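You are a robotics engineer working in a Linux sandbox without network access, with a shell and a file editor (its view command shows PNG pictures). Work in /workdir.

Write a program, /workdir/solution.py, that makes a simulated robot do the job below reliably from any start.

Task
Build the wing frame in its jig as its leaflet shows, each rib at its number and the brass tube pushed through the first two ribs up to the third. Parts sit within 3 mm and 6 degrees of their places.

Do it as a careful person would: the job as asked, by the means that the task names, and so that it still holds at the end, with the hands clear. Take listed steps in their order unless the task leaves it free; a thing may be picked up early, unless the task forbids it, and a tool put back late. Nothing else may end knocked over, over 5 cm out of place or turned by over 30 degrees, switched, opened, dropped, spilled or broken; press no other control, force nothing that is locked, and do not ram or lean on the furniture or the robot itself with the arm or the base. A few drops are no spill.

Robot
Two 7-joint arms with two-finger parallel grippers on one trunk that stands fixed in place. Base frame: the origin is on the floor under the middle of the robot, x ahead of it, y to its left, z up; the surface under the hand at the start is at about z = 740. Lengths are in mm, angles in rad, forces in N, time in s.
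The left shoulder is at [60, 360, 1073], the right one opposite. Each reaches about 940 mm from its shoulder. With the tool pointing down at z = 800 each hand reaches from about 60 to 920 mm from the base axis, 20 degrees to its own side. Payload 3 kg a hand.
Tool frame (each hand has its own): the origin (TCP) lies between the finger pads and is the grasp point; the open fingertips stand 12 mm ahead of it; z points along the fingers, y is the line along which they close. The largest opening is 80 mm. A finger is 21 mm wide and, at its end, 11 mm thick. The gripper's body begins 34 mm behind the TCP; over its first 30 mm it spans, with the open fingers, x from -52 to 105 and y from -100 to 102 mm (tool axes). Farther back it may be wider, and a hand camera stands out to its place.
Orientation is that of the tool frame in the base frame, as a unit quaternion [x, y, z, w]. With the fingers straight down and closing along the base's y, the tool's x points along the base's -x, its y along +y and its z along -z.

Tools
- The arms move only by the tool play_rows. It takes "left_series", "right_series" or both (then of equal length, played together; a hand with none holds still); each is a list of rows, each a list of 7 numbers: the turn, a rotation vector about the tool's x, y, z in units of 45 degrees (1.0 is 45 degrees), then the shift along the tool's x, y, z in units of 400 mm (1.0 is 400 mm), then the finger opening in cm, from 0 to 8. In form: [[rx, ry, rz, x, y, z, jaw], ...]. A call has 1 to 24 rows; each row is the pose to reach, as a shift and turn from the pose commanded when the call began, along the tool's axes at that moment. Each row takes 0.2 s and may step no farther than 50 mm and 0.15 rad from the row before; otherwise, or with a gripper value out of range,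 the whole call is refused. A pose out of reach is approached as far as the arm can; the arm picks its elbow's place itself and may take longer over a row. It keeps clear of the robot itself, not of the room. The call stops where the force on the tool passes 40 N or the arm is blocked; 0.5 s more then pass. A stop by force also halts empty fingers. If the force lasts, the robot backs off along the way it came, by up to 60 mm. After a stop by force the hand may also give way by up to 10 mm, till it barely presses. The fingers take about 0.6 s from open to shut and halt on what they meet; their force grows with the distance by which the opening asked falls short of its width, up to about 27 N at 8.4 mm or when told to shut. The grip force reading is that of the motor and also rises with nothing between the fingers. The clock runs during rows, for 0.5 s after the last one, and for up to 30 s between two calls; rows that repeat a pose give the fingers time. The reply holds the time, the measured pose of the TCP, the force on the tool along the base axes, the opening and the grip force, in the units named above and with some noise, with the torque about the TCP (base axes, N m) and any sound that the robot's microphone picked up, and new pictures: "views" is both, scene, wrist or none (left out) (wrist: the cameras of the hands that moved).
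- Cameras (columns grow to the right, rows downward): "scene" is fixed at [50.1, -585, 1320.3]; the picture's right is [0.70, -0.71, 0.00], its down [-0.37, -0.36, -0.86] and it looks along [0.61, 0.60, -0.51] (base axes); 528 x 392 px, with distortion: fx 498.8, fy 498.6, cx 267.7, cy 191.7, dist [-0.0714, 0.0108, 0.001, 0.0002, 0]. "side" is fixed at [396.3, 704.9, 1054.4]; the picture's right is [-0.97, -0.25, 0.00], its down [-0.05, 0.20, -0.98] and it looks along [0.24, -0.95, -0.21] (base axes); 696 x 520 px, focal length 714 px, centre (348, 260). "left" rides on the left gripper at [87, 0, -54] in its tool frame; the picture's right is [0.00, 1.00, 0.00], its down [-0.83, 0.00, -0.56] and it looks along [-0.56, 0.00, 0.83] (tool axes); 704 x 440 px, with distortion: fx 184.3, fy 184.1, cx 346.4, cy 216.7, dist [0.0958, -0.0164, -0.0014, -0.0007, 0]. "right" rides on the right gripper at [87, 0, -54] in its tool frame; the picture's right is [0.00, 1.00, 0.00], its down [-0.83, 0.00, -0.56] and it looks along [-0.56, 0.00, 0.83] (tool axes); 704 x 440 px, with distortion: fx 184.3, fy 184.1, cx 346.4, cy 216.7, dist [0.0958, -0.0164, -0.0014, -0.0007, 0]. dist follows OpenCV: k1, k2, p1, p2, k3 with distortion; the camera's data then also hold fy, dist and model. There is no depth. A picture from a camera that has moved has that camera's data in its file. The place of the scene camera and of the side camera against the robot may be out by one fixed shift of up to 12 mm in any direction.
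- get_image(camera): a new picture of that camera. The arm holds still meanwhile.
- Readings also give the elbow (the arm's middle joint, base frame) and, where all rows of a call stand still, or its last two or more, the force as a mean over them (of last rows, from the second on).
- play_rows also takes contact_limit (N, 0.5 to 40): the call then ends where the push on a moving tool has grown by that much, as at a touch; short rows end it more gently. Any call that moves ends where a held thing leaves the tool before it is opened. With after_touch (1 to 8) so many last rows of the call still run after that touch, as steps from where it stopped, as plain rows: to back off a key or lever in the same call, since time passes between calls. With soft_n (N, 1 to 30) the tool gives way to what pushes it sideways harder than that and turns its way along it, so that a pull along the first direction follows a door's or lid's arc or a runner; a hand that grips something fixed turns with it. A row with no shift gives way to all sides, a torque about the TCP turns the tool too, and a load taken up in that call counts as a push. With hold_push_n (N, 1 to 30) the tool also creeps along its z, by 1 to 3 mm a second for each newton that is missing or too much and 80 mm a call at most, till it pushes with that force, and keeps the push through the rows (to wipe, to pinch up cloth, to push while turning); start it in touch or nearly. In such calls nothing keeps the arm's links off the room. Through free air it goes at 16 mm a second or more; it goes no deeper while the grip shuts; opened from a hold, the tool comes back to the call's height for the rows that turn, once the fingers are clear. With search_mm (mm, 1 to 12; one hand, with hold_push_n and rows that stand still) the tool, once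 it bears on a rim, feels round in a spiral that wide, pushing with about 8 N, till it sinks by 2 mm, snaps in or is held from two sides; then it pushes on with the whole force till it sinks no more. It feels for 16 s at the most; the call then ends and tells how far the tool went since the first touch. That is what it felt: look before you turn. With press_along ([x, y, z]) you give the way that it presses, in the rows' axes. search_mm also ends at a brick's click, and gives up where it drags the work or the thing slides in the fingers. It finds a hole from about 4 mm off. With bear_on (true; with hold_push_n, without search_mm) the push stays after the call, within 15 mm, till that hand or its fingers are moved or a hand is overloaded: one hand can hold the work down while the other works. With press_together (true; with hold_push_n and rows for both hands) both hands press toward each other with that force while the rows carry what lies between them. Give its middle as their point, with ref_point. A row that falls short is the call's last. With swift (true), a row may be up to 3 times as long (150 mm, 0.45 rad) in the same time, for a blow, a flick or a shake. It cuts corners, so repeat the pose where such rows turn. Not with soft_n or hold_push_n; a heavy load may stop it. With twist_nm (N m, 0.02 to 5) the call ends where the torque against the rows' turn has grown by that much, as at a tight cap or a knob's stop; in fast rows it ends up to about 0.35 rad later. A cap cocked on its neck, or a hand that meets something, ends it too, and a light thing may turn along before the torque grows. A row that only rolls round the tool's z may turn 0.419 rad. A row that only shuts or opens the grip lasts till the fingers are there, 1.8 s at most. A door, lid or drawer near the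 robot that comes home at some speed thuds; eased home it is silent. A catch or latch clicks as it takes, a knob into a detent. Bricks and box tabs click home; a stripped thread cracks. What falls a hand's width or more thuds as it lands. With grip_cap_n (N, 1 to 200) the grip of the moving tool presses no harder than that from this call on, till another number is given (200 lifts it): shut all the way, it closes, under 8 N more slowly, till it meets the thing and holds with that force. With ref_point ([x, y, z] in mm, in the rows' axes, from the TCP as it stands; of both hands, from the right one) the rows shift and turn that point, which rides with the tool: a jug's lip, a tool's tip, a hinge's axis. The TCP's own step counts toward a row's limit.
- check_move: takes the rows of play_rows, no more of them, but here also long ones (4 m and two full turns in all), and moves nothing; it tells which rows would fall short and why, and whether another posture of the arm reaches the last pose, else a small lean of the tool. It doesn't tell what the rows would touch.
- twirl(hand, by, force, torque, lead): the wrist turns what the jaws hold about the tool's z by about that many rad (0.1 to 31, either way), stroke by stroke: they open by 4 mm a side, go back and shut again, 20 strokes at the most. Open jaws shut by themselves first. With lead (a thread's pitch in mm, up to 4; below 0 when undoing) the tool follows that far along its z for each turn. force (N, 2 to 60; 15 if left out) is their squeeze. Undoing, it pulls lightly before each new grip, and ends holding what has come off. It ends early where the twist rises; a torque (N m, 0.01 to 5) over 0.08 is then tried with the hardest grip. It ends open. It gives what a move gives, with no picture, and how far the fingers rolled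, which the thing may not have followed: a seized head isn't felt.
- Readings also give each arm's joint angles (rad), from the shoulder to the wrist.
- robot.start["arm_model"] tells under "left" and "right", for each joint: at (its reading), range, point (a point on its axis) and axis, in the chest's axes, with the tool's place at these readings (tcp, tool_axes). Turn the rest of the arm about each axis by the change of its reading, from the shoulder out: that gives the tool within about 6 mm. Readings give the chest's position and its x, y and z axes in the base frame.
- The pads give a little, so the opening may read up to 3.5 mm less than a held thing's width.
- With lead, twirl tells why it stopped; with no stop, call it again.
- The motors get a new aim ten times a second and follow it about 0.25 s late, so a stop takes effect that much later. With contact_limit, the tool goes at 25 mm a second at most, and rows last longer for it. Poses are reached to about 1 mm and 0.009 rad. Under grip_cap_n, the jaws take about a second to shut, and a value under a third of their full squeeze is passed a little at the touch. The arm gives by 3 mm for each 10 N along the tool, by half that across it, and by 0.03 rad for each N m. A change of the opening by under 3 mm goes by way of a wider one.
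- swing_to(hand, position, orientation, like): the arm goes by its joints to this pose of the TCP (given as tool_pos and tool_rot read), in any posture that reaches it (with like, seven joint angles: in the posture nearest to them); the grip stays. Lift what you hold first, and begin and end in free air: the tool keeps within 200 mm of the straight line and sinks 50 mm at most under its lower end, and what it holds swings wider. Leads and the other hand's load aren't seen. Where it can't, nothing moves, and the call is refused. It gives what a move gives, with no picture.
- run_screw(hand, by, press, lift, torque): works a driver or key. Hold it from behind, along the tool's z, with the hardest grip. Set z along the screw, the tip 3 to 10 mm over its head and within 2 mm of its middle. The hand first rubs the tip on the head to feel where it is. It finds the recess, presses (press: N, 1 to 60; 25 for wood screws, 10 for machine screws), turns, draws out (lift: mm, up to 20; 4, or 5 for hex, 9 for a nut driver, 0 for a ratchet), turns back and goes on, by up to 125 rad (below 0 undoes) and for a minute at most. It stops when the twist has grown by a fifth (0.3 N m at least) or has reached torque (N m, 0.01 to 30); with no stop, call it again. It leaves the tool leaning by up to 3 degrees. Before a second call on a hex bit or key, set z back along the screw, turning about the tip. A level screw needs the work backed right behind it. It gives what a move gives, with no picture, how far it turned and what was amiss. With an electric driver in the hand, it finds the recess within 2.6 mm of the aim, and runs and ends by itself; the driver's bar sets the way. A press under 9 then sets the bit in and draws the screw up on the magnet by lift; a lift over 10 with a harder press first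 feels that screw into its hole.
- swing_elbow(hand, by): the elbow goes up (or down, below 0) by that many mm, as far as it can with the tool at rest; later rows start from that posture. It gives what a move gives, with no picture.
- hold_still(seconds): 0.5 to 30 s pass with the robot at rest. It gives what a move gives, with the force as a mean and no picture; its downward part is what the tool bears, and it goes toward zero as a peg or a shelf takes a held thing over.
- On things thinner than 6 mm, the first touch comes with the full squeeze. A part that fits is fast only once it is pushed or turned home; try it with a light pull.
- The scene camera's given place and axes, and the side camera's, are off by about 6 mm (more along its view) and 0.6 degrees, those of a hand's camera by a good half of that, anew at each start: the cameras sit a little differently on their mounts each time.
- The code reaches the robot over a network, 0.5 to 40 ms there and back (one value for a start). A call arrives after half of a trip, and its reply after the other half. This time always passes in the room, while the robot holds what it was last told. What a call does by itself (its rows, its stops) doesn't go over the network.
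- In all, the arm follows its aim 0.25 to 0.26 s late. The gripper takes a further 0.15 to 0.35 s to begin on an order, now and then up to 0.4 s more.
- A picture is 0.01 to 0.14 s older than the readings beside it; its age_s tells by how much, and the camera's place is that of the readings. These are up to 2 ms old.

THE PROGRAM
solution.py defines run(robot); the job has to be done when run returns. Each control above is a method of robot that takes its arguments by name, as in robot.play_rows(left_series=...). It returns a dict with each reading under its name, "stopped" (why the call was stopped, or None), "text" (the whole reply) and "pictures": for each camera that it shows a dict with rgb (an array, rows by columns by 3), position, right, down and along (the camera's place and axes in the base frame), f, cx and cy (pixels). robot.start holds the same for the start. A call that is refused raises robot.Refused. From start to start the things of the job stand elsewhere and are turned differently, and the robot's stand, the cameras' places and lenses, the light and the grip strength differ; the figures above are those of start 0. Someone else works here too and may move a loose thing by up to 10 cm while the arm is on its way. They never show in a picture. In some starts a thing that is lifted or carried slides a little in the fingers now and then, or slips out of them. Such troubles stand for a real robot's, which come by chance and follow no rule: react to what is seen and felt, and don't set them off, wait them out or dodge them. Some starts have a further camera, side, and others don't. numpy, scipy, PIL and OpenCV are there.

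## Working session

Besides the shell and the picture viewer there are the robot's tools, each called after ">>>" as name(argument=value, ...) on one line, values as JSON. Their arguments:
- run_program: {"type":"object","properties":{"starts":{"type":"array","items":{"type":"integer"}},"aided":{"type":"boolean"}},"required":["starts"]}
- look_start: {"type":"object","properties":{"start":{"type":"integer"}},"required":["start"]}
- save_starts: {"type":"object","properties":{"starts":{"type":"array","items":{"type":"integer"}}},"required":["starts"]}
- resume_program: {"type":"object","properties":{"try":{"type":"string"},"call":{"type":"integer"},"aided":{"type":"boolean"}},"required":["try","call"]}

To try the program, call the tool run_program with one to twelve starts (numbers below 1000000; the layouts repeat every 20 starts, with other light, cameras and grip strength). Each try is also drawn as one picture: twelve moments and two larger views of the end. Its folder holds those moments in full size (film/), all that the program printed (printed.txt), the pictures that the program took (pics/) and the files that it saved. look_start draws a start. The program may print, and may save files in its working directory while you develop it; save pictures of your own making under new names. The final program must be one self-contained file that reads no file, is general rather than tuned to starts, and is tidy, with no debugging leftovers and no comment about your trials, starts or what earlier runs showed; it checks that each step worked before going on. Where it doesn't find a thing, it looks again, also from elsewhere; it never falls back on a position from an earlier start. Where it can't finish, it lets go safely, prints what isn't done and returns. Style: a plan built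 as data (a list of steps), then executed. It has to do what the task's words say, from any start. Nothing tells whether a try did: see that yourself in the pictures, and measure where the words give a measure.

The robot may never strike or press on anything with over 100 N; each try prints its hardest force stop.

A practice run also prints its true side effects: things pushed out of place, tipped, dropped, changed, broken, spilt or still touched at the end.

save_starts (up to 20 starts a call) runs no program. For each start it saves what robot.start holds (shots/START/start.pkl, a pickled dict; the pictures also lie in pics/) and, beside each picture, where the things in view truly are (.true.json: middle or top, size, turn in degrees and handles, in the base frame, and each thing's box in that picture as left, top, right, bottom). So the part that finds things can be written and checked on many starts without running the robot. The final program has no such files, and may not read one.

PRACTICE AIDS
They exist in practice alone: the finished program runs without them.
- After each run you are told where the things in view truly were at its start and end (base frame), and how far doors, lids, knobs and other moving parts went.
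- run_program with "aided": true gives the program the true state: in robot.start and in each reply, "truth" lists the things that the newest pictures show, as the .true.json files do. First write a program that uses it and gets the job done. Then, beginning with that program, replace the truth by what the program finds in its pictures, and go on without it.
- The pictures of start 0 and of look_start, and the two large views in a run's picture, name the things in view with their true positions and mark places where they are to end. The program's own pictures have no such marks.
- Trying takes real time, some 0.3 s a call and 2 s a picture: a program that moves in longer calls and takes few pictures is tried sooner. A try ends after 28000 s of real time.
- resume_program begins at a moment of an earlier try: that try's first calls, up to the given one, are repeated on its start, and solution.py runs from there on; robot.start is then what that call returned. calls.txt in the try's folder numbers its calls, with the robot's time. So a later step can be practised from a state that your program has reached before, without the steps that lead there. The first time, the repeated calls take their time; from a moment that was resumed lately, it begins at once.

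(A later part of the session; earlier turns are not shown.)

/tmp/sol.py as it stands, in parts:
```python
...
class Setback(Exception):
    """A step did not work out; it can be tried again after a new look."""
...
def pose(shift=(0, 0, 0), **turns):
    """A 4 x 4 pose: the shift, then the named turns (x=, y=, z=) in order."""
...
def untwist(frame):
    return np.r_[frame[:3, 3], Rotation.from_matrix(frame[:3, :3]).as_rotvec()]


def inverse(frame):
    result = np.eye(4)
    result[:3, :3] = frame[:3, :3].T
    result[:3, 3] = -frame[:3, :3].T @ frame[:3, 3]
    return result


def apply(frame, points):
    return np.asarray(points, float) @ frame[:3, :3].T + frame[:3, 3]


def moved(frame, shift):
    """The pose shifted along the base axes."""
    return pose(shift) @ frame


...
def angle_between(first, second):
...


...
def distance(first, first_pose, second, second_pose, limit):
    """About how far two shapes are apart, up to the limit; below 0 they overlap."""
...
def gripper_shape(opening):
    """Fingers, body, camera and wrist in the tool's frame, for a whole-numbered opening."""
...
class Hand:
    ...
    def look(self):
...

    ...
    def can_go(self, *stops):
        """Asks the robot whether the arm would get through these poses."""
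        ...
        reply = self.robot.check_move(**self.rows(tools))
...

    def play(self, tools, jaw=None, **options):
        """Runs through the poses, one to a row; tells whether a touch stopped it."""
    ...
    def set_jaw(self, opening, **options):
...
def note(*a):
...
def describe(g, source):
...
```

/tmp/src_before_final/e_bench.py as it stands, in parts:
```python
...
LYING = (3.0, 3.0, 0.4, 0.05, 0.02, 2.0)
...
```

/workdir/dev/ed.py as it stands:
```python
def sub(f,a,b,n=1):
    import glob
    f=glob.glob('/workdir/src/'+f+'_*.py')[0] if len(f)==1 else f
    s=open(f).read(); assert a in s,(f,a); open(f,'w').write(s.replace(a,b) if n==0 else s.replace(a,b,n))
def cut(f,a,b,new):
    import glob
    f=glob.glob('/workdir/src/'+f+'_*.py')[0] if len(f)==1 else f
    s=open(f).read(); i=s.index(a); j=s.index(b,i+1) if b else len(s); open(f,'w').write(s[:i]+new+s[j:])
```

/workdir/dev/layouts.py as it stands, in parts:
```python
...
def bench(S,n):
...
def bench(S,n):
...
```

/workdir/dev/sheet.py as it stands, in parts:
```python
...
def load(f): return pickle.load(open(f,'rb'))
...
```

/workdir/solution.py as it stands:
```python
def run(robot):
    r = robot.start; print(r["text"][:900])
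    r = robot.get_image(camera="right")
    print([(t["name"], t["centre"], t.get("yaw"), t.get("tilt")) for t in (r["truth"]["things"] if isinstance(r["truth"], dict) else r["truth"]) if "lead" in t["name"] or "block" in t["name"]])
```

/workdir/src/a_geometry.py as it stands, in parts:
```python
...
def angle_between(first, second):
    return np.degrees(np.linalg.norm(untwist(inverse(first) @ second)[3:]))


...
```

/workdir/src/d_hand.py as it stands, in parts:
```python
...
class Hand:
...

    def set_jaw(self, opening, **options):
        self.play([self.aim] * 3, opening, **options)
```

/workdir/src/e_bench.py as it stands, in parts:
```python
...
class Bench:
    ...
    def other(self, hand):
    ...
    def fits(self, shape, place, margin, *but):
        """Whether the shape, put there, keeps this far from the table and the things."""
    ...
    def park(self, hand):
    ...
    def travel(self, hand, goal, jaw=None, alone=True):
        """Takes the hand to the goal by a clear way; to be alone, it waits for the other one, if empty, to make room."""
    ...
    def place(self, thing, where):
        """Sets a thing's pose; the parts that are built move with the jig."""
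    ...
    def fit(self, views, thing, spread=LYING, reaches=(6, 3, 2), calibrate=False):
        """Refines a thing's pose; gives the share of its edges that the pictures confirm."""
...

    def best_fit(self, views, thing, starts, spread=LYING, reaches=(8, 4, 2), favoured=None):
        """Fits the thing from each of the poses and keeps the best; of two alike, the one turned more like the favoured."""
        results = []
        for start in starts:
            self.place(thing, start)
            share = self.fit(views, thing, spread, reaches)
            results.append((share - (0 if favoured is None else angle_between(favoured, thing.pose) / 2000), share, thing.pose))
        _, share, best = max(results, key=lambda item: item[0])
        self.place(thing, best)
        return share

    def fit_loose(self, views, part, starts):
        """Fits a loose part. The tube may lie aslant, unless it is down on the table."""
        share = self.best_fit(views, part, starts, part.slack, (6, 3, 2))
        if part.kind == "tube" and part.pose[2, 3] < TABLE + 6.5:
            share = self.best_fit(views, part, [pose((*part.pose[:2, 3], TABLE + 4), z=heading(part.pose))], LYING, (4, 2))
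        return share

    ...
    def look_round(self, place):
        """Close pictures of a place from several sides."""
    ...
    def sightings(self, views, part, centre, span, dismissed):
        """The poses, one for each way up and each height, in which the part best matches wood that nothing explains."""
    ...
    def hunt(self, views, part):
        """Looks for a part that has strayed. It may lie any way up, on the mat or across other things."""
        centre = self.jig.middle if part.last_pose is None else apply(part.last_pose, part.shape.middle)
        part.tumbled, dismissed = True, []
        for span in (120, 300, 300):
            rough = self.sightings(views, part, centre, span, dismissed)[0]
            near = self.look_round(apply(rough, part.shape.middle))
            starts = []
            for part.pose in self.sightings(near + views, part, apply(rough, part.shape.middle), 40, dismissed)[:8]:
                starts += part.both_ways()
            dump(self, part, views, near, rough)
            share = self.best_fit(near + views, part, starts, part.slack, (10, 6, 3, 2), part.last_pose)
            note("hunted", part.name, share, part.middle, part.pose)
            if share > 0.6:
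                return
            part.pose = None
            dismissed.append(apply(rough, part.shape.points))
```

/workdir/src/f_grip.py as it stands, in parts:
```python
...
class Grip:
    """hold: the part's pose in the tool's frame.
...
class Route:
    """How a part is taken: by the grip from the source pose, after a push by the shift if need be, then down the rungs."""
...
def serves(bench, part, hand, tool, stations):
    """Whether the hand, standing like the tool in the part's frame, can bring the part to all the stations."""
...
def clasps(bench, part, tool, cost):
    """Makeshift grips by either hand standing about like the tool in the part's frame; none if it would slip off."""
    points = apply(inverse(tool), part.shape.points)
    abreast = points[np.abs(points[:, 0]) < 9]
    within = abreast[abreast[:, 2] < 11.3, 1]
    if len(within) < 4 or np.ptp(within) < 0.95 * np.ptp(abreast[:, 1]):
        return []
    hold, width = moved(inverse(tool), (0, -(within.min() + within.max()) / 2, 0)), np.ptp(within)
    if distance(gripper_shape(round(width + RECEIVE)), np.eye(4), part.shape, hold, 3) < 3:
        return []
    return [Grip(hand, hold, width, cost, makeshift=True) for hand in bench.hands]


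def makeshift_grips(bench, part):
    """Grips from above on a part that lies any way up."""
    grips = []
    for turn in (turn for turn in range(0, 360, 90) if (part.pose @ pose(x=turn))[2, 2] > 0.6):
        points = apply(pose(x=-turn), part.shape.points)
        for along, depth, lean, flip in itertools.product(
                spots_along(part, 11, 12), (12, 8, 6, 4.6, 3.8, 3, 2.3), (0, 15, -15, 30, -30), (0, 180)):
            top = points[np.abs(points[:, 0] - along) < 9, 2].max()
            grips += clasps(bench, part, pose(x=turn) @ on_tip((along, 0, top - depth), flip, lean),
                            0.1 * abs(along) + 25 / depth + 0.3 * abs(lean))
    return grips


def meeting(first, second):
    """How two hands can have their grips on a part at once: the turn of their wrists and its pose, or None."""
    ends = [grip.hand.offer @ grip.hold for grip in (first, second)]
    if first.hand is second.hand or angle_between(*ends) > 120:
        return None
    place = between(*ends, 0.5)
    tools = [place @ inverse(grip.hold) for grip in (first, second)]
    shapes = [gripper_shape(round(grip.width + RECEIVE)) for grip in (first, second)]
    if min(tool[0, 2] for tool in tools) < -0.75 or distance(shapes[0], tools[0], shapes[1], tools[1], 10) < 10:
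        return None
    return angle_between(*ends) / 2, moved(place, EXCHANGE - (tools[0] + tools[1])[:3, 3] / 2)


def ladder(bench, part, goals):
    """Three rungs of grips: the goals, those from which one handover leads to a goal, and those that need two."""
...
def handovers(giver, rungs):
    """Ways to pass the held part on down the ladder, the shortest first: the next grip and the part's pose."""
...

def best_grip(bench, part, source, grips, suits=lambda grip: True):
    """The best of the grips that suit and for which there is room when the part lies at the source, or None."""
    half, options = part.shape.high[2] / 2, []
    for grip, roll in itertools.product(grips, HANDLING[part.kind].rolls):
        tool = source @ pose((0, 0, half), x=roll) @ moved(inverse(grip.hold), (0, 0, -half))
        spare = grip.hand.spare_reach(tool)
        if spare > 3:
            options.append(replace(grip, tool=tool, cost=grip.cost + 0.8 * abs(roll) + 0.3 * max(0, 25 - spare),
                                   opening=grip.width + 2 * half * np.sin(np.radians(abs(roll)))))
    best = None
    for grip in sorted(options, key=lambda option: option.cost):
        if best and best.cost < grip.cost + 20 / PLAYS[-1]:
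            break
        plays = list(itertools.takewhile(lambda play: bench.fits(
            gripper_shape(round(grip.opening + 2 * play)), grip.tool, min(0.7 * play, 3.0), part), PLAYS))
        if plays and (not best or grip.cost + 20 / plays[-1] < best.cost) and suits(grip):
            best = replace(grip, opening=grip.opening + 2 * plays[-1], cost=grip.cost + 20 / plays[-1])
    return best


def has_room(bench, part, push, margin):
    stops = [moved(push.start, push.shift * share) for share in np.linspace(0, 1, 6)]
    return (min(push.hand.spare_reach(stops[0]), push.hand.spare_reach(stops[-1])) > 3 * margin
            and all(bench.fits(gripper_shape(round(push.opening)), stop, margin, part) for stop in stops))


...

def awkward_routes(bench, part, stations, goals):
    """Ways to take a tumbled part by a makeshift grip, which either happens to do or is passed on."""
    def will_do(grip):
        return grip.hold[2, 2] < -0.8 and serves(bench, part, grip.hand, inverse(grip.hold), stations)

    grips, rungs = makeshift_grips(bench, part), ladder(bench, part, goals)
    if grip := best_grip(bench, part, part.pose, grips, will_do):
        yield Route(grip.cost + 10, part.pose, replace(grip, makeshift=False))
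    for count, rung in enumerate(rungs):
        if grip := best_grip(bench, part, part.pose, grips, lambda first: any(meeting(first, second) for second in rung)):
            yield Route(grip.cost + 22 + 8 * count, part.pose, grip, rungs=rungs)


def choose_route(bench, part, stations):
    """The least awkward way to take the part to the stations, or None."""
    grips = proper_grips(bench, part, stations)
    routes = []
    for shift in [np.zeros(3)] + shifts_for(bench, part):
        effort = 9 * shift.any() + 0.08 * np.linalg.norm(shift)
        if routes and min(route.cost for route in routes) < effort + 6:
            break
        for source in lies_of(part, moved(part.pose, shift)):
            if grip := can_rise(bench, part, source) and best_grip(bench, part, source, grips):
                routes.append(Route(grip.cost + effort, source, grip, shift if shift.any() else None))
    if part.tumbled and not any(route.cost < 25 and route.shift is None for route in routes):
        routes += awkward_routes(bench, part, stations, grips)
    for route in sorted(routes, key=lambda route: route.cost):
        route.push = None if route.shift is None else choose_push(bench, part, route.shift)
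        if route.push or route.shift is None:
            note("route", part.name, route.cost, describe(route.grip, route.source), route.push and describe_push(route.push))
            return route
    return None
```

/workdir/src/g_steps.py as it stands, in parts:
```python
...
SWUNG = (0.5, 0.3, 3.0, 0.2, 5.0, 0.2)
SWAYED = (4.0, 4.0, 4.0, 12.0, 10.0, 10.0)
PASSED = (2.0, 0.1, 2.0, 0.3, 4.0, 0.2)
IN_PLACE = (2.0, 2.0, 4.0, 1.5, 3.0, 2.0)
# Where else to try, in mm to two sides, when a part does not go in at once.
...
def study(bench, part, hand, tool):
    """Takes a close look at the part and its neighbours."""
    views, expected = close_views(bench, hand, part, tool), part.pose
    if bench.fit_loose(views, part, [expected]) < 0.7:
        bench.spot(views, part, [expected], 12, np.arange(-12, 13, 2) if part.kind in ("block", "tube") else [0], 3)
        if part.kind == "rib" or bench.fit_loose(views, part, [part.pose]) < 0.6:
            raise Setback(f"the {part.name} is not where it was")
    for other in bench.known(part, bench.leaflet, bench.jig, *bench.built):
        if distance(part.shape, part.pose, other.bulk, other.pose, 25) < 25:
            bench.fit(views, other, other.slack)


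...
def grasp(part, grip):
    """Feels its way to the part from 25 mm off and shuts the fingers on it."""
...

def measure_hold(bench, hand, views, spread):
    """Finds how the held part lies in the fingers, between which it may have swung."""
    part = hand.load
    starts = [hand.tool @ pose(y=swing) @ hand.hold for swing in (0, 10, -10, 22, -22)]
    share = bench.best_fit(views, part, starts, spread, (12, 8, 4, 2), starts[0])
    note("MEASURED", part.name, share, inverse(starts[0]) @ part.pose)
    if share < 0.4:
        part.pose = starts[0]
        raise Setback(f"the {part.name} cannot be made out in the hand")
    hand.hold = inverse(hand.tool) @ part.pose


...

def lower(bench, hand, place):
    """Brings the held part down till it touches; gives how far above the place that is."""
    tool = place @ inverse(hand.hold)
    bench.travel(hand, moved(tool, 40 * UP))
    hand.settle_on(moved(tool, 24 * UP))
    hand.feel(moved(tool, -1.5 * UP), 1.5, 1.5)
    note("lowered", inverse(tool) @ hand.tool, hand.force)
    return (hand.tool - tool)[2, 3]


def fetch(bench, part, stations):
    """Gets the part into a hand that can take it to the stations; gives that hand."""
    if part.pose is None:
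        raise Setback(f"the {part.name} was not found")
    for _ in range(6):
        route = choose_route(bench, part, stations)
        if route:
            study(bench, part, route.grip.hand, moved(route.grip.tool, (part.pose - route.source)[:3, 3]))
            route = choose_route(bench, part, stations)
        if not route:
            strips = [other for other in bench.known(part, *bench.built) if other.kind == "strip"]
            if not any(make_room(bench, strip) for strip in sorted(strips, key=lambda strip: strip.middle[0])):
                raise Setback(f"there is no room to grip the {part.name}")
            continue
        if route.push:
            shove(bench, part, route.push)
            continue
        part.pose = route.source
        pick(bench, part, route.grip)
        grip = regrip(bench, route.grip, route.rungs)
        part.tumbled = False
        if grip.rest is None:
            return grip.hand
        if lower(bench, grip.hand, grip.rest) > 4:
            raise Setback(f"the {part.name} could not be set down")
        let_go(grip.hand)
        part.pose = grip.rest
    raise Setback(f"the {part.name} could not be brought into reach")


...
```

```bash
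cd /workdir/dev; cat > /tmp/e5.py <<'EOF'
from ed import *
cut('g','def measure_hold','def lower(','''def measure_hold(bench, hand, views):
    """Finds how the held part lies in the fingers, between which it may have swung."""
    part = hand.load
    starts = [hand.tool @ pose(y=swing) @ hand.hold for swing in (0, 10, -10, 22, -22)]
    share = bench.best_fit(views, part, starts, SWAYED, (8, 4, 2), starts[0], 200)
    note("MEASURED", part.name, share, inverse(starts[0]) @ part.pose)
    if share < 0.4:
        part.pose = starts[0]
        raise Setback(f"the {part.name} cannot be made out in the hand")
    hand.hold = inverse(hand.tool) @ part.pose


def hand_over(bench, giver, grip, place):
    """Has the other hand take the held part at the place, if the arms can do that; tells whether they did."""
    part, taker, opening = giver.load, grip.hand, grip.width + RECEIVE
    bench.park(taker)
    if not giver.can_go(place @ inverse(giver.hold)):
        return False
    bench.travel(giver, place @ inverse(giver.hold))
    if not taker.can_go(*(place @ inverse(grip.hold) @ pose((0, 0, -back)) for back in (150, 0))):
        return False
    note("handover", describe(grip, None), grip.makeshift, place @ inverse(giver.hold), place @ inverse(grip.hold))
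    views = [giver.look()]
    for back in (150, 80):
        bench.travel(taker, part.pose @ inverse(grip.hold) @ pose((0, 0, -back)), opening)
        views.append(taker.look())
    measure_hold(bench, giver, views)
    if not meeting(Grip(giver, giver.hold, giver.gap), grip, 5):
        return False
    try:
        grasp(part, replace(grip, tool=part.pose @ inverse(grip.hold), opening=opening))
        giver.load = taker.origin = None
        giver.set_jaw(giver.gap + 12)
    finally:
        empty = giver if taker.load else taker
        empty.go(empty.aim @ pose((0, 0, -90)), step=15.0)
    return True


def regrip(bench, grip, rungs):
    """Passes a part from hand to hand till it is no longer held by a makeshift grip; gives the grip it ends in."""
    giver = grip.hand
    for _ in range(6):
        if not grip.makeshift:
            return grip
        grip = next((taken for taken, place in handovers(giver, rungs) if hand_over(bench, giver, taken, place)), None)
        if not grip:
            break
        giver = grip.hand
    raise Setback(f"the hands find no way to turn the {giver.load.name}")


def let_go(hand):
    hand.load = None
    hand.set_jaw(hand.gap + 1 + RELEASE)
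    hand.go(moved(hand.aim, 35 * UP), step=10.0)


''')
sub('g','PASSED = (2.0, 0.1, 2.0, 0.3, 4.0, 0.2)\n','')
sub('g','SWAYED = (4.0, 4.0, 4.0, 12.0, 10.0, 10.0)','SWAYED = (2.0, 2.0, 2.0, 8.0, 5.0, 5.0)')
sub('f','def meeting(first, second):','def meeting(first, second, margin=10):')
sub('f','tools[1], 10) < 10:','tools[1], margin) < margin:')
sub('f','< 0.95 * np.ptp','< 0.85 * np.ptp')
sub('a','''    return np.degrees(np.linalg.norm(untwist(inverse(first) @ second)[3:]))''','''    return np.degrees(np.arccos(np.clip((np.sum(first[:3, :3] * second[:3, :3]) - 1) / 2, -1, 1)))''')
cut('e','    def best_fit','    def fit_loose','''    def best_fit(self, views, thing, starts, spread=LYING, reaches=(8, 4, 2), favoured=None, leeway=2000):
        """Fits the thing from each of the poses and keeps the best.

        A fit that is turned from the favoured pose counts for less; by leeway degrees it would count for nothing.
        """
        results = []
        for start in starts:
            self.place(thing, start)
            share = self.fit(views, thing, spread, reaches)
            results.append((share - (0 if favoured is None else angle_between(favoured, thing.pose) / leeway), share, thing.pose))
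        _, share, best = max(results, key=lambda item: item[0])
        self.place(thing, best)
        return share

''')
cut('f','def awkward_routes','def choose_route','''def awkward_route(bench, part, stations, goals):
    """A way to take a tumbled part by a makeshift grip, which either happens to do or is passed on; or None."""
    def will_do(grip):
        return grip.hold[2, 2] < -0.8 and serves(bench, part, grip.hand, inverse(grip.hold), stations)

    def surcharge(grip):
        costs = (12 + 8 * count for count, rung in enumerate(rungs) if any(meeting(grip, onward) for onward in rung))
        return 0 if will_do(grip) else next(costs, np.inf)

    rungs = ladder(bench, part, goals)
    grip = best_grip(bench, part, part.pose, makeshift_grips(bench, part), surcharge)
    return grip and Route(grip.cost + 10, part.pose, replace(grip, makeshift=not will_do(grip)), rungs=rungs)


''')
sub('f','        routes += awkward_routes(bench, part, stations, grips)\n','        routes += filter(None, [awkward_route(bench, part, stations, grips)])\n')
sub('f','''def best_grip(bench, part, source, grips, suits=lambda grip: True):
    """The best of the grips that suit and for which there is room when the part lies at the source, or None."""''','''def best_grip(bench, part, source, grips, surcharge=lambda grip: 0):
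    """The best of the grips for which there is room when the part lies at the source, or None."""''')
cut('f','    best = None\n    for grip in sorted(options','def has_room','''    best, least = None, np.inf
    for grip in sorted(options, key=lambda option: option.cost):
        if least < grip.cost + 20 / PLAYS[-1]:
            break
        plays = list(itertools.takewhile(lambda play: bench.fits(
            gripper_shape(round(grip.opening + 2 * play)), grip.tool, min(0.7 * play, 3.0), part), PLAYS))
        cost = grip.cost + 20 / plays[-1] if plays else np.inf
        if cost < least and (cost := cost + surcharge(grip)) < least:
            best, least = replace(grip, opening=grip.opening + 2 * plays[-1], cost=cost), cost
    return best


''')
sub('f','0.1 * abs(along) + 25 / depth + 0.3 * abs(lean))','0.1 * abs(along) + 30 / depth + abs(lean) * (0.2 + 1 / depth))')
# only rake strips that are near
sub('g','''if other.kind == "strip"]
            if not any(make_room''','''if other.kind == "strip"
                      and distance(part.shape, part.pose, other.shape, other.pose, 60) < 60]
            if not any(make_room''')
sub('g','''bench.fit_loose(views, part, [part.pose]) < 0.6:
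''','''bench.fit_loose(views, part, [part.pose]) < 0.6:
            part.tumbled = part.kind != "block"
''')
sub('e','''        part.tumbled, dismissed = True, []
        for span''','''        part.tumbled, dismissed = True, []
        views = views + self.look_round(centre)
        for span''')
sub('e','''            near = self.look_round(apply(rough, part.shape.middle))
            starts = []
''','''            middle = apply(rough, part.shape.middle)
            near = self.look_round(middle) if np.hypot(*(middle - centre)[:2]) > 30 else []
            starts = [] if part.last_pose is None else [part.last_pose]
''')
sub('e','self.sightings(near + views, part, apply(rough, part.shape.middle), 40, dismissed)','self.sightings(near + views, part, middle, 40, dismissed)')
sub('d','''    def set_jaw(self, opening, **options):
        self.play([self.aim] * 3, opening, **options)''','''    def set_jaw(self, opening, **options):
        self.play([self.aim] * 3, opening, **options)
        if self.gap < self.jaw - 1:
            note("SLOW JAW", self.gap, self.jaw)
            self.play([self.aim] * 3)''')
EOF
PYTHONPATH=. python /tmp/e5.py; cd ..; sed -n '/def sightings/,$p' src/e_bench.py; sed -n '/^def study/,/^def last_look/p' src/g_steps.py
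```

```text
    def sightings(self, views, part, centre, span, dismissed):
        """The poses, one for each way up and each height, in which the part best matches wood that nothing explains."""
        outlines = [apply(thing.pose, thing.shape.points) for thing in self.known(part, self.jig, self.holder, self.rack)]
        outlines += [apply(self.jig.pose, rim.points) for rim in jig_rims()] + dismissed
        views = [view.masked(self.mat, outlines) for view in views]
        found = []
        for roll, level in itertools.product((0,) if part.kind == "tube" else (0, 90, 180, 270), range(4, 60, 12)):
            lying = pose(x=roll) @ pose(-part.shape.middle)
            score, place = search(views, apply(lying, part.shape.corners), (1, 0, 0), (*centre[:2], TABLE + level), span,
                                  range(0, 360, 2 if part.kind == "strip" else 4), 2.0)
            found.append((score, place @ lying))
        found.sort(key=lambda item: -item[0])
        note("sightings", [item[0] for item in found[:4]], found[0][1])
        return [place for _, place in found]

    def hunt(self, views, part):
        """Looks for a part that has strayed. It may lie any way up, on the mat or across other things."""
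        centre = self.jig.middle if part.last_pose is None else apply(part.last_pose, part.shape.middle)
        part.tumbled, dismissed = True, []
        views = views + self.look_round(centre)
        for span in (120, 300, 300):
            rough = self.sightings(views, part, centre, span, dismissed)[0]
            middle = apply(rough, part.shape.middle)
            near = self.look_round(middle) if np.hypot(*(middle - centre)[:2]) > 30 else []
            starts = [] if part.last_pose is None else [part.last_pose]
            for part.pose in self.sightings(near + views, part, middle, 40, dismissed)[:8]:
                starts += part.both_ways()
            dump(self, part, views, near, rough)
            share = self.best_fit(near + views, part, starts, part.slack, (10, 6, 3, 2), part.last_pose)
            note("hunted", part.name, share, part.middle, part.pose)
            if share > 0.6:
                return
            part.pose = None
            dismissed.append(apply(rough, part.shape.points))
def study(bench, part, hand, tool):
    """Takes a close look at the part and its neighbours."""
    views, expected = close_views(bench, hand, part, tool), part.pose
    if bench.fit_loose(views, part, [expected]) < 0.7:
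        bench.spot(views, part, [expected], 12, np.arange(-12, 13, 2) if part.kind in ("block", "tube") else [0], 3)
        if part.kind == "rib" or bench.fit_loose(views, part, [part.pose]) < 0.6:
            part.tumbled = part.kind != "block"
            raise Setback(f"the {part.name} is not where it was")
    for other in bench.known(part, bench.leaflet, bench.jig, *bench.built):
        if distance(part.shape, part.pose, other.bulk, other.pose, 25) < 25:
            bench.fit(views, other, other.slack)


def last_look(bench, hand, part):
```

```bash
cd /workdir; ls; ls dev src; wc -l src/*; cat dev/build.sh; cat dev/x4.py; cat dev/final.py
```

```text
__pycache__
all.txt
dev
final.py
pics
runs
shots
solution.py
src
src_030
start0
dev:
V.pkl
ba.py
ba2.py
base.py
build.sh
e1.py
e2.py
e3.py
ed.py
final.py
fitdims.py
geo.py
h2.py
hook.py
hviews.pkl
ik.py
jigviews.pkl
layouts.py
log.sh
mc.py
notes.py
off.py
ortho.py
rect.py
sh.py
sheet.py
survey_hook.py
t1.py
t10.py
t11.py
t12.py
t13.py
t14.py
t15.py
t16.py
t17.py
t18.py
t19.py
t2.py
t20.py
t21.py
t22.py
t23.py
t24.py
t25.py
t26.py
t27.py
t28.py
t29.py
t3.py
t30.py
t31.py
t32.py
t33.py
t34.py
t35.py
t36.py
t37.py
t38.py
t39.py
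t4.py
t40.py
t5.py
t50.py
t51.py
t52.py
t53.py
t54.py
t55.py
t6.py
t7.py
t8.py
t9.py
x1.py
x2.py
x3.py
x4.py

src:
a_geometry.py
b_models.py
c_vision.py
d_hand.py
e_bench.py
f_grip.py
g_steps.py
h_plan.py
  165 src/a_geometry.py
  195 src/b_models.py
  254 src/c_vision.py
  179 src/d_hand.py
  273 src/e_bench.py
  332 src/f_grip.py
  368 src/g_steps.py
  101 src/h_plan.py
 1867 total
cd /workdir; cat src/*.py dev/notes.py dev/hook.py > solution.py; echo "$1" >> solution.py; python -m py_compile solution.py
import random
DROP = "DROPLIST".split(",")
def main(bench):
    rnd = random.Random(int(bench.jig.pose[0, 3] * 1000))
    for step in PLAN[1:]:
        part = bench.things[step.arguments[0]] if step.arguments else None
        if part and part not in bench.built and (part.name in DROP or part.kind in DROP):
            try:
                if len(step.arguments) > 1: make_room(bench, bench.things[step.arguments[1]])
                goal = bench.home(part) @ pose((96 * (part.kind == "tube"), 0, 0))
                hand = fetch(bench, part, [goal])
                up = moved(hand.aim, max(0, 835 - hand.aim[2, 3]) * UP); over = goal @ inverse(hand.hold); over[2, 3] = 835
                tools = hand.path(hand.aim, up) + hand.path(up, over); k = rnd.randrange(2, len(tools))
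                hand.play(tools[:k]); hand.load = None; part.forget(); part.tumbled = True
                hand.set_jaw(hand.gap + 4); note("DROPPED", part.name, part.last_pose)
            except Exception as e:
                note("SETBACK", e, traceback.format_exc()); stand_clear(bench)
        ok = carry_out(bench, step); note("RESULT", step.words, ok); print("RESULT", step.words, ok)
        if not ok: break
    stand_clear(bench)
TRIES = 4
import glob,re,ast
t=''.join(open(f).read() for f in sorted(glob.glob('/workdir/src/*.py')))
t=re.sub(r'(?m)^\s*note\(.*\)\n','',t)
ast.parse(t); assert 'note(' not in t
open('/workdir/final.py','w').write(t); print(t.count('\n'),'lines; longest',max(map(len,t.split('\n'))))
```

```bash
cd /workdir; cat src/a_geometry* src/b_models*
```

```text
"""Builds the model wing frame in its jig, following the leaflet.

Every thing on the bench is modelled as convex pieces. The hand cameras find
the things by fitting those models to the edges in their pictures; the same
models give the clearances for each grip. Lengths are in mm, and angles in
degrees unless they are part of a rotation vector.
"""
import contextlib
import copy
import functools
import itertools
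from dataclasses import dataclass, replace

import cv2
import numpy as np
from scipy.ndimage import gaussian_filter1d, map_coordinates
from scipy.optimize import linear_sum_assignment
from scipy.spatial import ConvexHull
from scipy.spatial.transform import Rotation


class Setback(Exception):
    """A step did not work out; it can be tried again after a new look."""


class OutOfReach(Setback):
    """An arm did not get all the way to its goal."""


# ---------------------------------------------------------------- geometry

def pose(shift=(0, 0, 0), **turns):
    """A 4 x 4 pose: the shift, then the named turns (x=, y=, z=) in order."""
    result = np.eye(4)
    for axis, angle in turns.items():
        result[:3, :3] = result[:3, :3] @ cv2.Rodrigues(np.radians(angle) * np.eye(3)["xyz".index(axis)])[0]
    result[:3, 3] = shift
    return result


def twist(six):
    """The pose of a shift and a rotation vector."""
    result = pose(six[:3])
    result[:3, :3] = Rotation.from_rotvec(six[3:]).as_matrix()
    return result


def untwist(frame):
    return np.r_[frame[:3, 3], Rotation.from_matrix(frame[:3, :3]).as_rotvec()]


def inverse(frame):
    result = np.eye(4)
    result[:3, :3] = frame[:3, :3].T
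    result[:3, 3] = -frame[:3, :3].T @ frame[:3, 3]
    return result


def apply(frame, points):
    return np.asarray(points, float) @ frame[:3, :3].T + frame[:3, 3]


def moved(frame, shift):
    """The pose shifted along the base axes."""
    return pose(shift) @ frame


def between(first, second, share):
    """The pose that lies this share of the way from the first to the second."""
    return first @ twist(untwist(inverse(first) @ second) * share)


def angle_between(first, second):
    return np.degrees(np.arccos(np.clip((np.sum(first[:3, :3] * second[:3, :3]) - 1) / 2, -1, 1)))


def heading(frame):
    return np.degrees(np.arctan2(frame[1, 0], frame[0, 0]))


def unit(vectors):
    return vectors / np.maximum(np.linalg.norm(vectors, axis=-1, keepdims=True), 1e-9)


def box(xs, ys, zs):
    return np.array(list(itertools.product(xs, ys, zs)), float)


def prism(outline, ys):
    """An outline in x and z, drawn out along y."""
    return np.array([(x, y, z) for y in ys for x, z in outline], float)


def circle(radius, sides=16):
    angles = np.arange(sides) * 2 * np.pi / sides
    return radius * np.c_[np.cos(angles), np.sin(angles)]


class Shape:
    """Convex pieces, with points sampled along their edges."""

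    def __init__(self, pieces, spacing=2.5):
        faces, samples = [], []
        for corners in pieces:
            planes = []
            for plane in ConvexHull(corners).equations:
                if not any(np.allclose(plane, known, atol=1e-5) for known in planes):
                    planes.append(plane)
            planes = np.array(planes)
            faces.append(planes)
            touching = np.abs(corners @ planes[:, :3].T + planes[:, 3]) < 1e-3
            for a, b in itertools.combinations(range(len(corners)), 2):
                shared = np.flatnonzero(touching[a] & touching[b])
                if len(shared) == 2:
                    edge = corners[b] - corners[a]
                    length = np.linalg.norm(edge)
                    count = int(np.clip(length / spacing, min(3, np.ceil(length / 1.5)), 60))
                    samples += [np.vstack([corners[a] + edge * (i + 0.5) / count, edge / length,
                                           planes[shared, :3]]) for i in range(count)]
        samples = np.array(samples)
        self.points, self.tangents, self.normals = samples[:, 0], samples[:, 1], samples[:, 2:]
        self.planes = np.tile([0.0, 0, 0, -1], (len(faces), max(map(len, faces)), 1))
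        for row, planes in zip(self.planes, faces):
            row[:len(planes)] = planes
        self.corners = np.vstack(pieces)
        self.low, self.high = self.corners.min(0), self.corners.max(0)
        self.middle = (self.low + self.high) / 2
        self.ends = np.array([(self.low[0], 0, 0), (self.high[0], 0, 0)])
        self.centres = np.array([(p.min(0) + p.max(0)) / 2 for p in pieces])
        self.radii = np.array([np.linalg.norm(np.ptp(p, axis=0)) / 2 for p in pieces])

    def hit(self, origin, rays):
        """How far each ray goes before it meets the shape (inf if it misses)."""
        towards = self.centres - origin
        aside = np.sum(towards ** 2, 1) - (rays @ towards.T) ** 2
        ray, piece = np.nonzero(aside < self.radii ** 2)
        planes = self.planes[piece]
        rate = np.einsum("ijk,ik->ij", planes[..., :3], rays[ray]) + 1e-12
        crossing = -(planes[..., :3] @ origin + planes[..., 3]) / rate
        enter = np.where(rate < 0, crossing, -np.inf).max(1)
        leave = np.where(rate > 0, crossing, np.inf).min(1)
        met = (enter < leave) & (enter > 0)
        distance = np.full(len(rays), np.inf)
        np.minimum.at(distance, ray[met], enter[met])
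        return distance

    def clearance(self, points, limit):
        """About how far the nearest of the points is outside the shape, up to the limit."""
        points = points[np.all((points > self.low - limit) & (points < self.high + limit), axis=1)]
        apart = np.linalg.norm(points[:, None] - self.centres, axis=2) - self.radii
        point, piece = np.nonzero(apart < limit)
        planes = self.planes[piece]
        heights = np.einsum("ijk,ik->ij", planes[..., :3], points[point]) + planes[..., 3]
        heights[~planes[..., :3].any(2)] = -np.inf
        return heights.max(1).min(initial=limit)


def distance(first, first_pose, second, second_pose, limit):
    """About how far two shapes are apart, up to the limit; below 0 they overlap."""
    into = inverse(second_pose) @ first_pose
    corners = apply(into, first.corners)
    if np.any(corners.min(0) > second.high + limit) or np.any(corners.max(0) < second.low - limit):
        return limit
    return min(second.clearance(apply(into, first.points), limit),
               first.clearance(apply(inverse(into), second.points), limit))


# ---------------------------------------------------------------- the kit
#
# The jig's frame lies on its plan sheet: x runs from the leading to the
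# trailing edge and y from the tip to the root. A part's frame has x along its
# length, from nose to tail or from tip to root, and y across it.

TABLE = 740.0
BOARD = 14.2
SEAT = 12.7
RIB_CRADLE = 7.9
SPAR_X = -33.5
RIB_YS = 160.0 - 44.0 * np.arange(7)
STRIP_HALF = 147.0
STRIP_Y = 16.8
WEB_TOP = 13.8
TUBE_HOLE = (22.0, 0.0, 9.0)
TUBE_HALF = 50.0
SLOTS = 32.0 * np.arange(-3, 4)

# Colour mixes in which a thing stands out from its surroundings.
WOOD = (1.0, 0.0, -1.0)
DARK = (-0.3, -0.6, -0.1)
GREY = (0.4, -1.0, 0.2)
PAPER = (1.0, -0.9, 0.0)


# How far a thing may be from where it is thought to be: mm along, then degrees about its axes.
STANDING = (10.0, 10.0, 0.005, 0.002, 0.002, 3.0)
LYING = (3.0, 3.0, 0.4, 0.05, 0.02, 2.0)
ASLANT = (3.0, 3.0, 8.0, 0.3, 8.0, 3.0)
TUMBLED = (5.0, 5.0, 5.0, 12.0, 6.0, 6.0)
SLACK = {"fixture": STANDING, "tube": ASLANT}


@dataclass(eq=False)
class Thing:
    name: str
    kind: str
    shape: Shape
    colour: tuple
    home: np.ndarray = None
    bulk: Shape = None
    lines: np.ndarray = None
    stop: float = 0.0
    pose: np.ndarray = None
    last_pose: np.ndarray = None
    tumbled: bool = False

    def __post_init__(self):
        self.bulk = self.bulk or self.shape

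    @property
    def middle(self):
        return apply(self.pose, self.bulk.middle)

    @property
    def slack(self):
        return SLACK.get(self.kind, TUMBLED if self.tumbled else LYING)

    def both_ways(self):
        """Its pose, and that pose turned end for end."""
        return [self.pose, pose(self.middle, z=180) @ moved(self.pose, -self.middle)]

    def forget(self):
        if self.pose is not None:
            self.last_pose, self.pose = self.pose, None


def strip_line(root_x, sweep):
    """The place of a strip that moves by sweep along x from one rib to the next."""
    slope = sweep / 44.0
    return pose((root_x + slope * (STRIP_Y - RIB_YS[0]), STRIP_Y, SEAT), z=-np.degrees(np.arctan(slope)))


LEADING_LINE, SPAR_LINE, TRAILING_LINE = strip_line(-74.2, -2), strip_line(SPAR_X, 0), strip_line(71.35, 6)
# The heights of the stops at the strips' root ends.
LEADING_STOP, SPAR_STOP, TRAILING_STOP = 8.0, 19.9, 5.8


def cradle(place, half, top):
    """A post with a chamfered slot along its y."""
    outer = half + 3.4
    wall = np.array([(half, 0), (outer, 0), (outer, top), (half + 2, top), (half, top - 2.4)])
    pieces = [box((-outer, outer), (-3.5, 3.5), (-SEAT, 0))]
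    pieces += [prism(wall * (side, 1), (-3.5, 3.5)) for side in (-1, 1)]
    return [apply(place, piece) for piece in pieces]


def jig_model():
    posts = [box((-45.4, 14.3), (-152.4, -134.5), (0, SEAT))]
    for x, y in itertools.product((-49.5, 11.5), RIB_YS):
        posts += cradle(pose((x, y, SEAT), z=90), 2.44, RIB_CRADLE)
    for line, half, stop in ((LEADING_LINE, 4.47, LEADING_STOP), (SPAR_LINE, 4.47, SPAR_STOP),
                             (TRAILING_LINE, 8.45, TRAILING_STOP)):
        for y in (138, 50, -82):
            posts += cradle(line @ pose((0, (y - STRIP_Y) / line[1, 1], 0)), half, 5.9)
        x = apply(line, (0, 150.7, 0))[0]
        posts.append(box((x - 4.85, x + 4.85), (164.6, 170.4), (0, SEAT + stop)))
    pins = [box((x - 2.5, x + 2.5), (-146, -141), (SEAT, SEAT + 12)) for x in (-33.5, 2.5)]
    board = box((-96, 96), (-187, 187), (-BOARD, 0))
    printed = [[(x, y, 0), (1, 0, 0)] for k, y in enumerate(RIB_YS) for x in np.arange(-60 + 1.5 * k, 62 - 6.2 * k, 2)]
    printed += [[(x, y, 0), (0, 1, 0)] for x in (-29.5, -37.5) for y in np.arange(-130, 130, 3)]
    return Thing("jig", "fixture", Shape(posts), DARK, bulk=Shape(posts + pins + [board]), lines=np.array(printed))


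def jig_rims():
    """The edges of the jig's board, which are of bare wood."""
    return [Shape([box(np.multiply(xs, side), np.multiply(ys, side), (-BOARD, 0))])
            for xs, ys in (((91, 96), (-187, 187)), ((-96, 96), (182, 187))) for side in (-1, 1)]


def holder_model():
    pieces = [box((-110, 110), (-43, 43), (0, 5))]
    for y in (-32.5, 30):
        ys = (y - 4.5, y + 4.5)
        pieces.append(box((-106, 106), ys, (5, 12)))
        pieces += [box((x + 2.5 * side, x + 6 * side), ys, (12, 19)) for x in SLOTS for side in (-1, 1)]
    return Thing("rib holder", "fixture", Shape(pieces), GREY)


def rack_model():
    pieces = [box((-57.5, 61.5), (-125, 125), (0, 6))]
    pieces += [box((-57.5, 57.5), (y - 4, y + 4), (6, 18)) for y in (-114.5, -35.5, 35.5, 114.5)]
    pieces += [box((x - 1.5, x + 1.5), (y - 4, y + 4), (18, 23)) for x in (-54, -42) for y in (-35.5, 35.5)]
    return Thing("stick holder", "fixture", Shape(pieces), GREY)


def leaflet_model():
    """The leaning card; its frame lies under the middle of its lower edge."""
    card = prism([(0, 4), (150, 265), (152, 265), (2, 4)], (-210, 210))
    stand = prism([(-5, 0), (151, 265), (230, 265), (100, 0)], (-210, 210))
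    return Thing("leaflet", "fixture", Shape([card]), PAPER, bulk=Shape([stand]))


def rib_model(k):
    nose, tail, notch = -35.7 + 2 * k, 96.0 - 6 * k, 4.45
    front = [(nose + 1.2, 0), (nose, 1.2), (-notch, 0)]
    front += [(nose + (-notch - nose) * share, z) for share, z in ((0, 10), (0.25, 13.8), (0.6, 17.3), (1, 20.3))]
    rear = [(tail - 1.2, 0), (tail, 1.2), (notch, 0)]
    rear += [(notch + (tail - notch) * share, z) for share, z in ((0, 20.1), (0.27, 18.6), (0.6, 13.4), (1, 5))]
    pieces = [prism(front, (-2, 2)), prism(rear, (-2, 2)), box((-notch - 1, notch + 1), (-2, 2), (6.15, WEB_TOP))]
    return Thing(f"rib {k + 1}", "rib", Shape(pieces), WOOD, home=pose((SPAR_X, RIB_YS[k], SEAT)))


def strip_model(name, section, line, stop):
    corners = apply(pose(z=-90), prism(section, (-STRIP_HALF, STRIP_HALF)))
    return Thing(name, "strip", Shape([corners]), WOOD, home=line @ pose(z=90), stop=stop)


def block_model():
    profile = [(0.02, 0), (0, 3.4), (0, 10.1), (0.14, 18), (0.31, 19.7), (0.51, 18.4), (1, 2.8), (1, 0)]
    sections = [(15, -51.4, 51.7, 1), (-3.1, -47.3, 48.5, 0.95), (-13.5, -36.7, 37.5, 0.7), (-15.1, -29.9, 29.8, 0.59)]
    corners = [(nose + (tail - nose) * share, y, z * scale) for y, nose, tail, scale in sections for share, z in profile]
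    return Thing("tip block", "block", Shape([np.array(corners)]), WOOD, home=pose((-12.8, -145.4, SEAT)))


def tube_model():
    corners = np.vstack([prism(circle(4), (2 - TUBE_HALF, TUBE_HALF - 2)), prism(circle(3), (-TUBE_HALF, TUBE_HALF))])
    home = pose((SPAR_X, RIB_YS[2] + 2 + TUBE_HALF, SEAT)) @ pose(TUBE_HOLE, z=90)
    return Thing("tube", "tube", Shape([apply(pose(z=-90), corners)]), WOOD, home=home)


def kit():
    spar = [(-3.2, 0), (-4, 0.8), (-4, 5.2), (-3.2, 6), (3.2, 6), (4, 5.2), (4, 0.8), (3.2, 0)]
    leading = [(-3, 0), (4, 0), (4, 10), (0, 8.7), (-3, 6.8), (-4, 3.5), (-4, 1.2)]
    trailing = [(-8, 0), (8, 0), (8, 1.9), (-8, 5.5)]
    things = [jig_model(), holder_model(), rack_model(), leaflet_model(),
              strip_model("trailing edge", trailing, TRAILING_LINE, TRAILING_STOP),
              strip_model("leading edge", leading, LEADING_LINE, LEADING_STOP),
              strip_model("lower spar", spar, SPAR_LINE, SPAR_STOP),
              strip_model("upper spar", spar, moved(SPAR_LINE, (0, 0, WEB_TOP)), SPAR_STOP - WEB_TOP),
              *map(rib_model, range(7)), block_model(), tube_model()]
    return {thing.name: thing for thing in things}


@functools.lru_cache(maxsize=None)
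def gripper_shape(opening):
    """Fingers, body, camera and wrist in the tool's frame, for a whole-numbered opening."""
    pieces = [box((-half, half), side * (opening / 2 + np.array([0, thick])), zs) for side in (-1, 1)
              for half, thick, zs in ((10.9, 11.9, (-3.7, 12)), (12.1, 22.7, (-20, -3.7)), (12.1, 29, (-34, -20)))]
    pieces.append(box((-34, 34), (-101, 101), (-105, -33)))
    pieces.append(box((-52, 87), (-24, 24), (-105, -44)))
    pieces.append(prism(circle(20, 8) + (87, -54), (-22, 22)))
    pieces.append(box((-52, 52), (-52, 52), (-230, -105)))
    return Shape(pieces, spacing=6.0)


def fingers_as_seen(opening):
    """The fingers' pads and shanks as the camera sees them."""
    pad = [(0, 10), (14, 10), (16, -9), (0, -9)]
    shank = [(5, -6), (17, -4), (28, -22), (28, -40), (12, -40), (12, -22)]
    return [np.array([(x, side * (opening / 2 + y), z) for x in (-11, 11) for y, z in outline])
            for side in (-1, 1) for outline in (pad, shank)]
```

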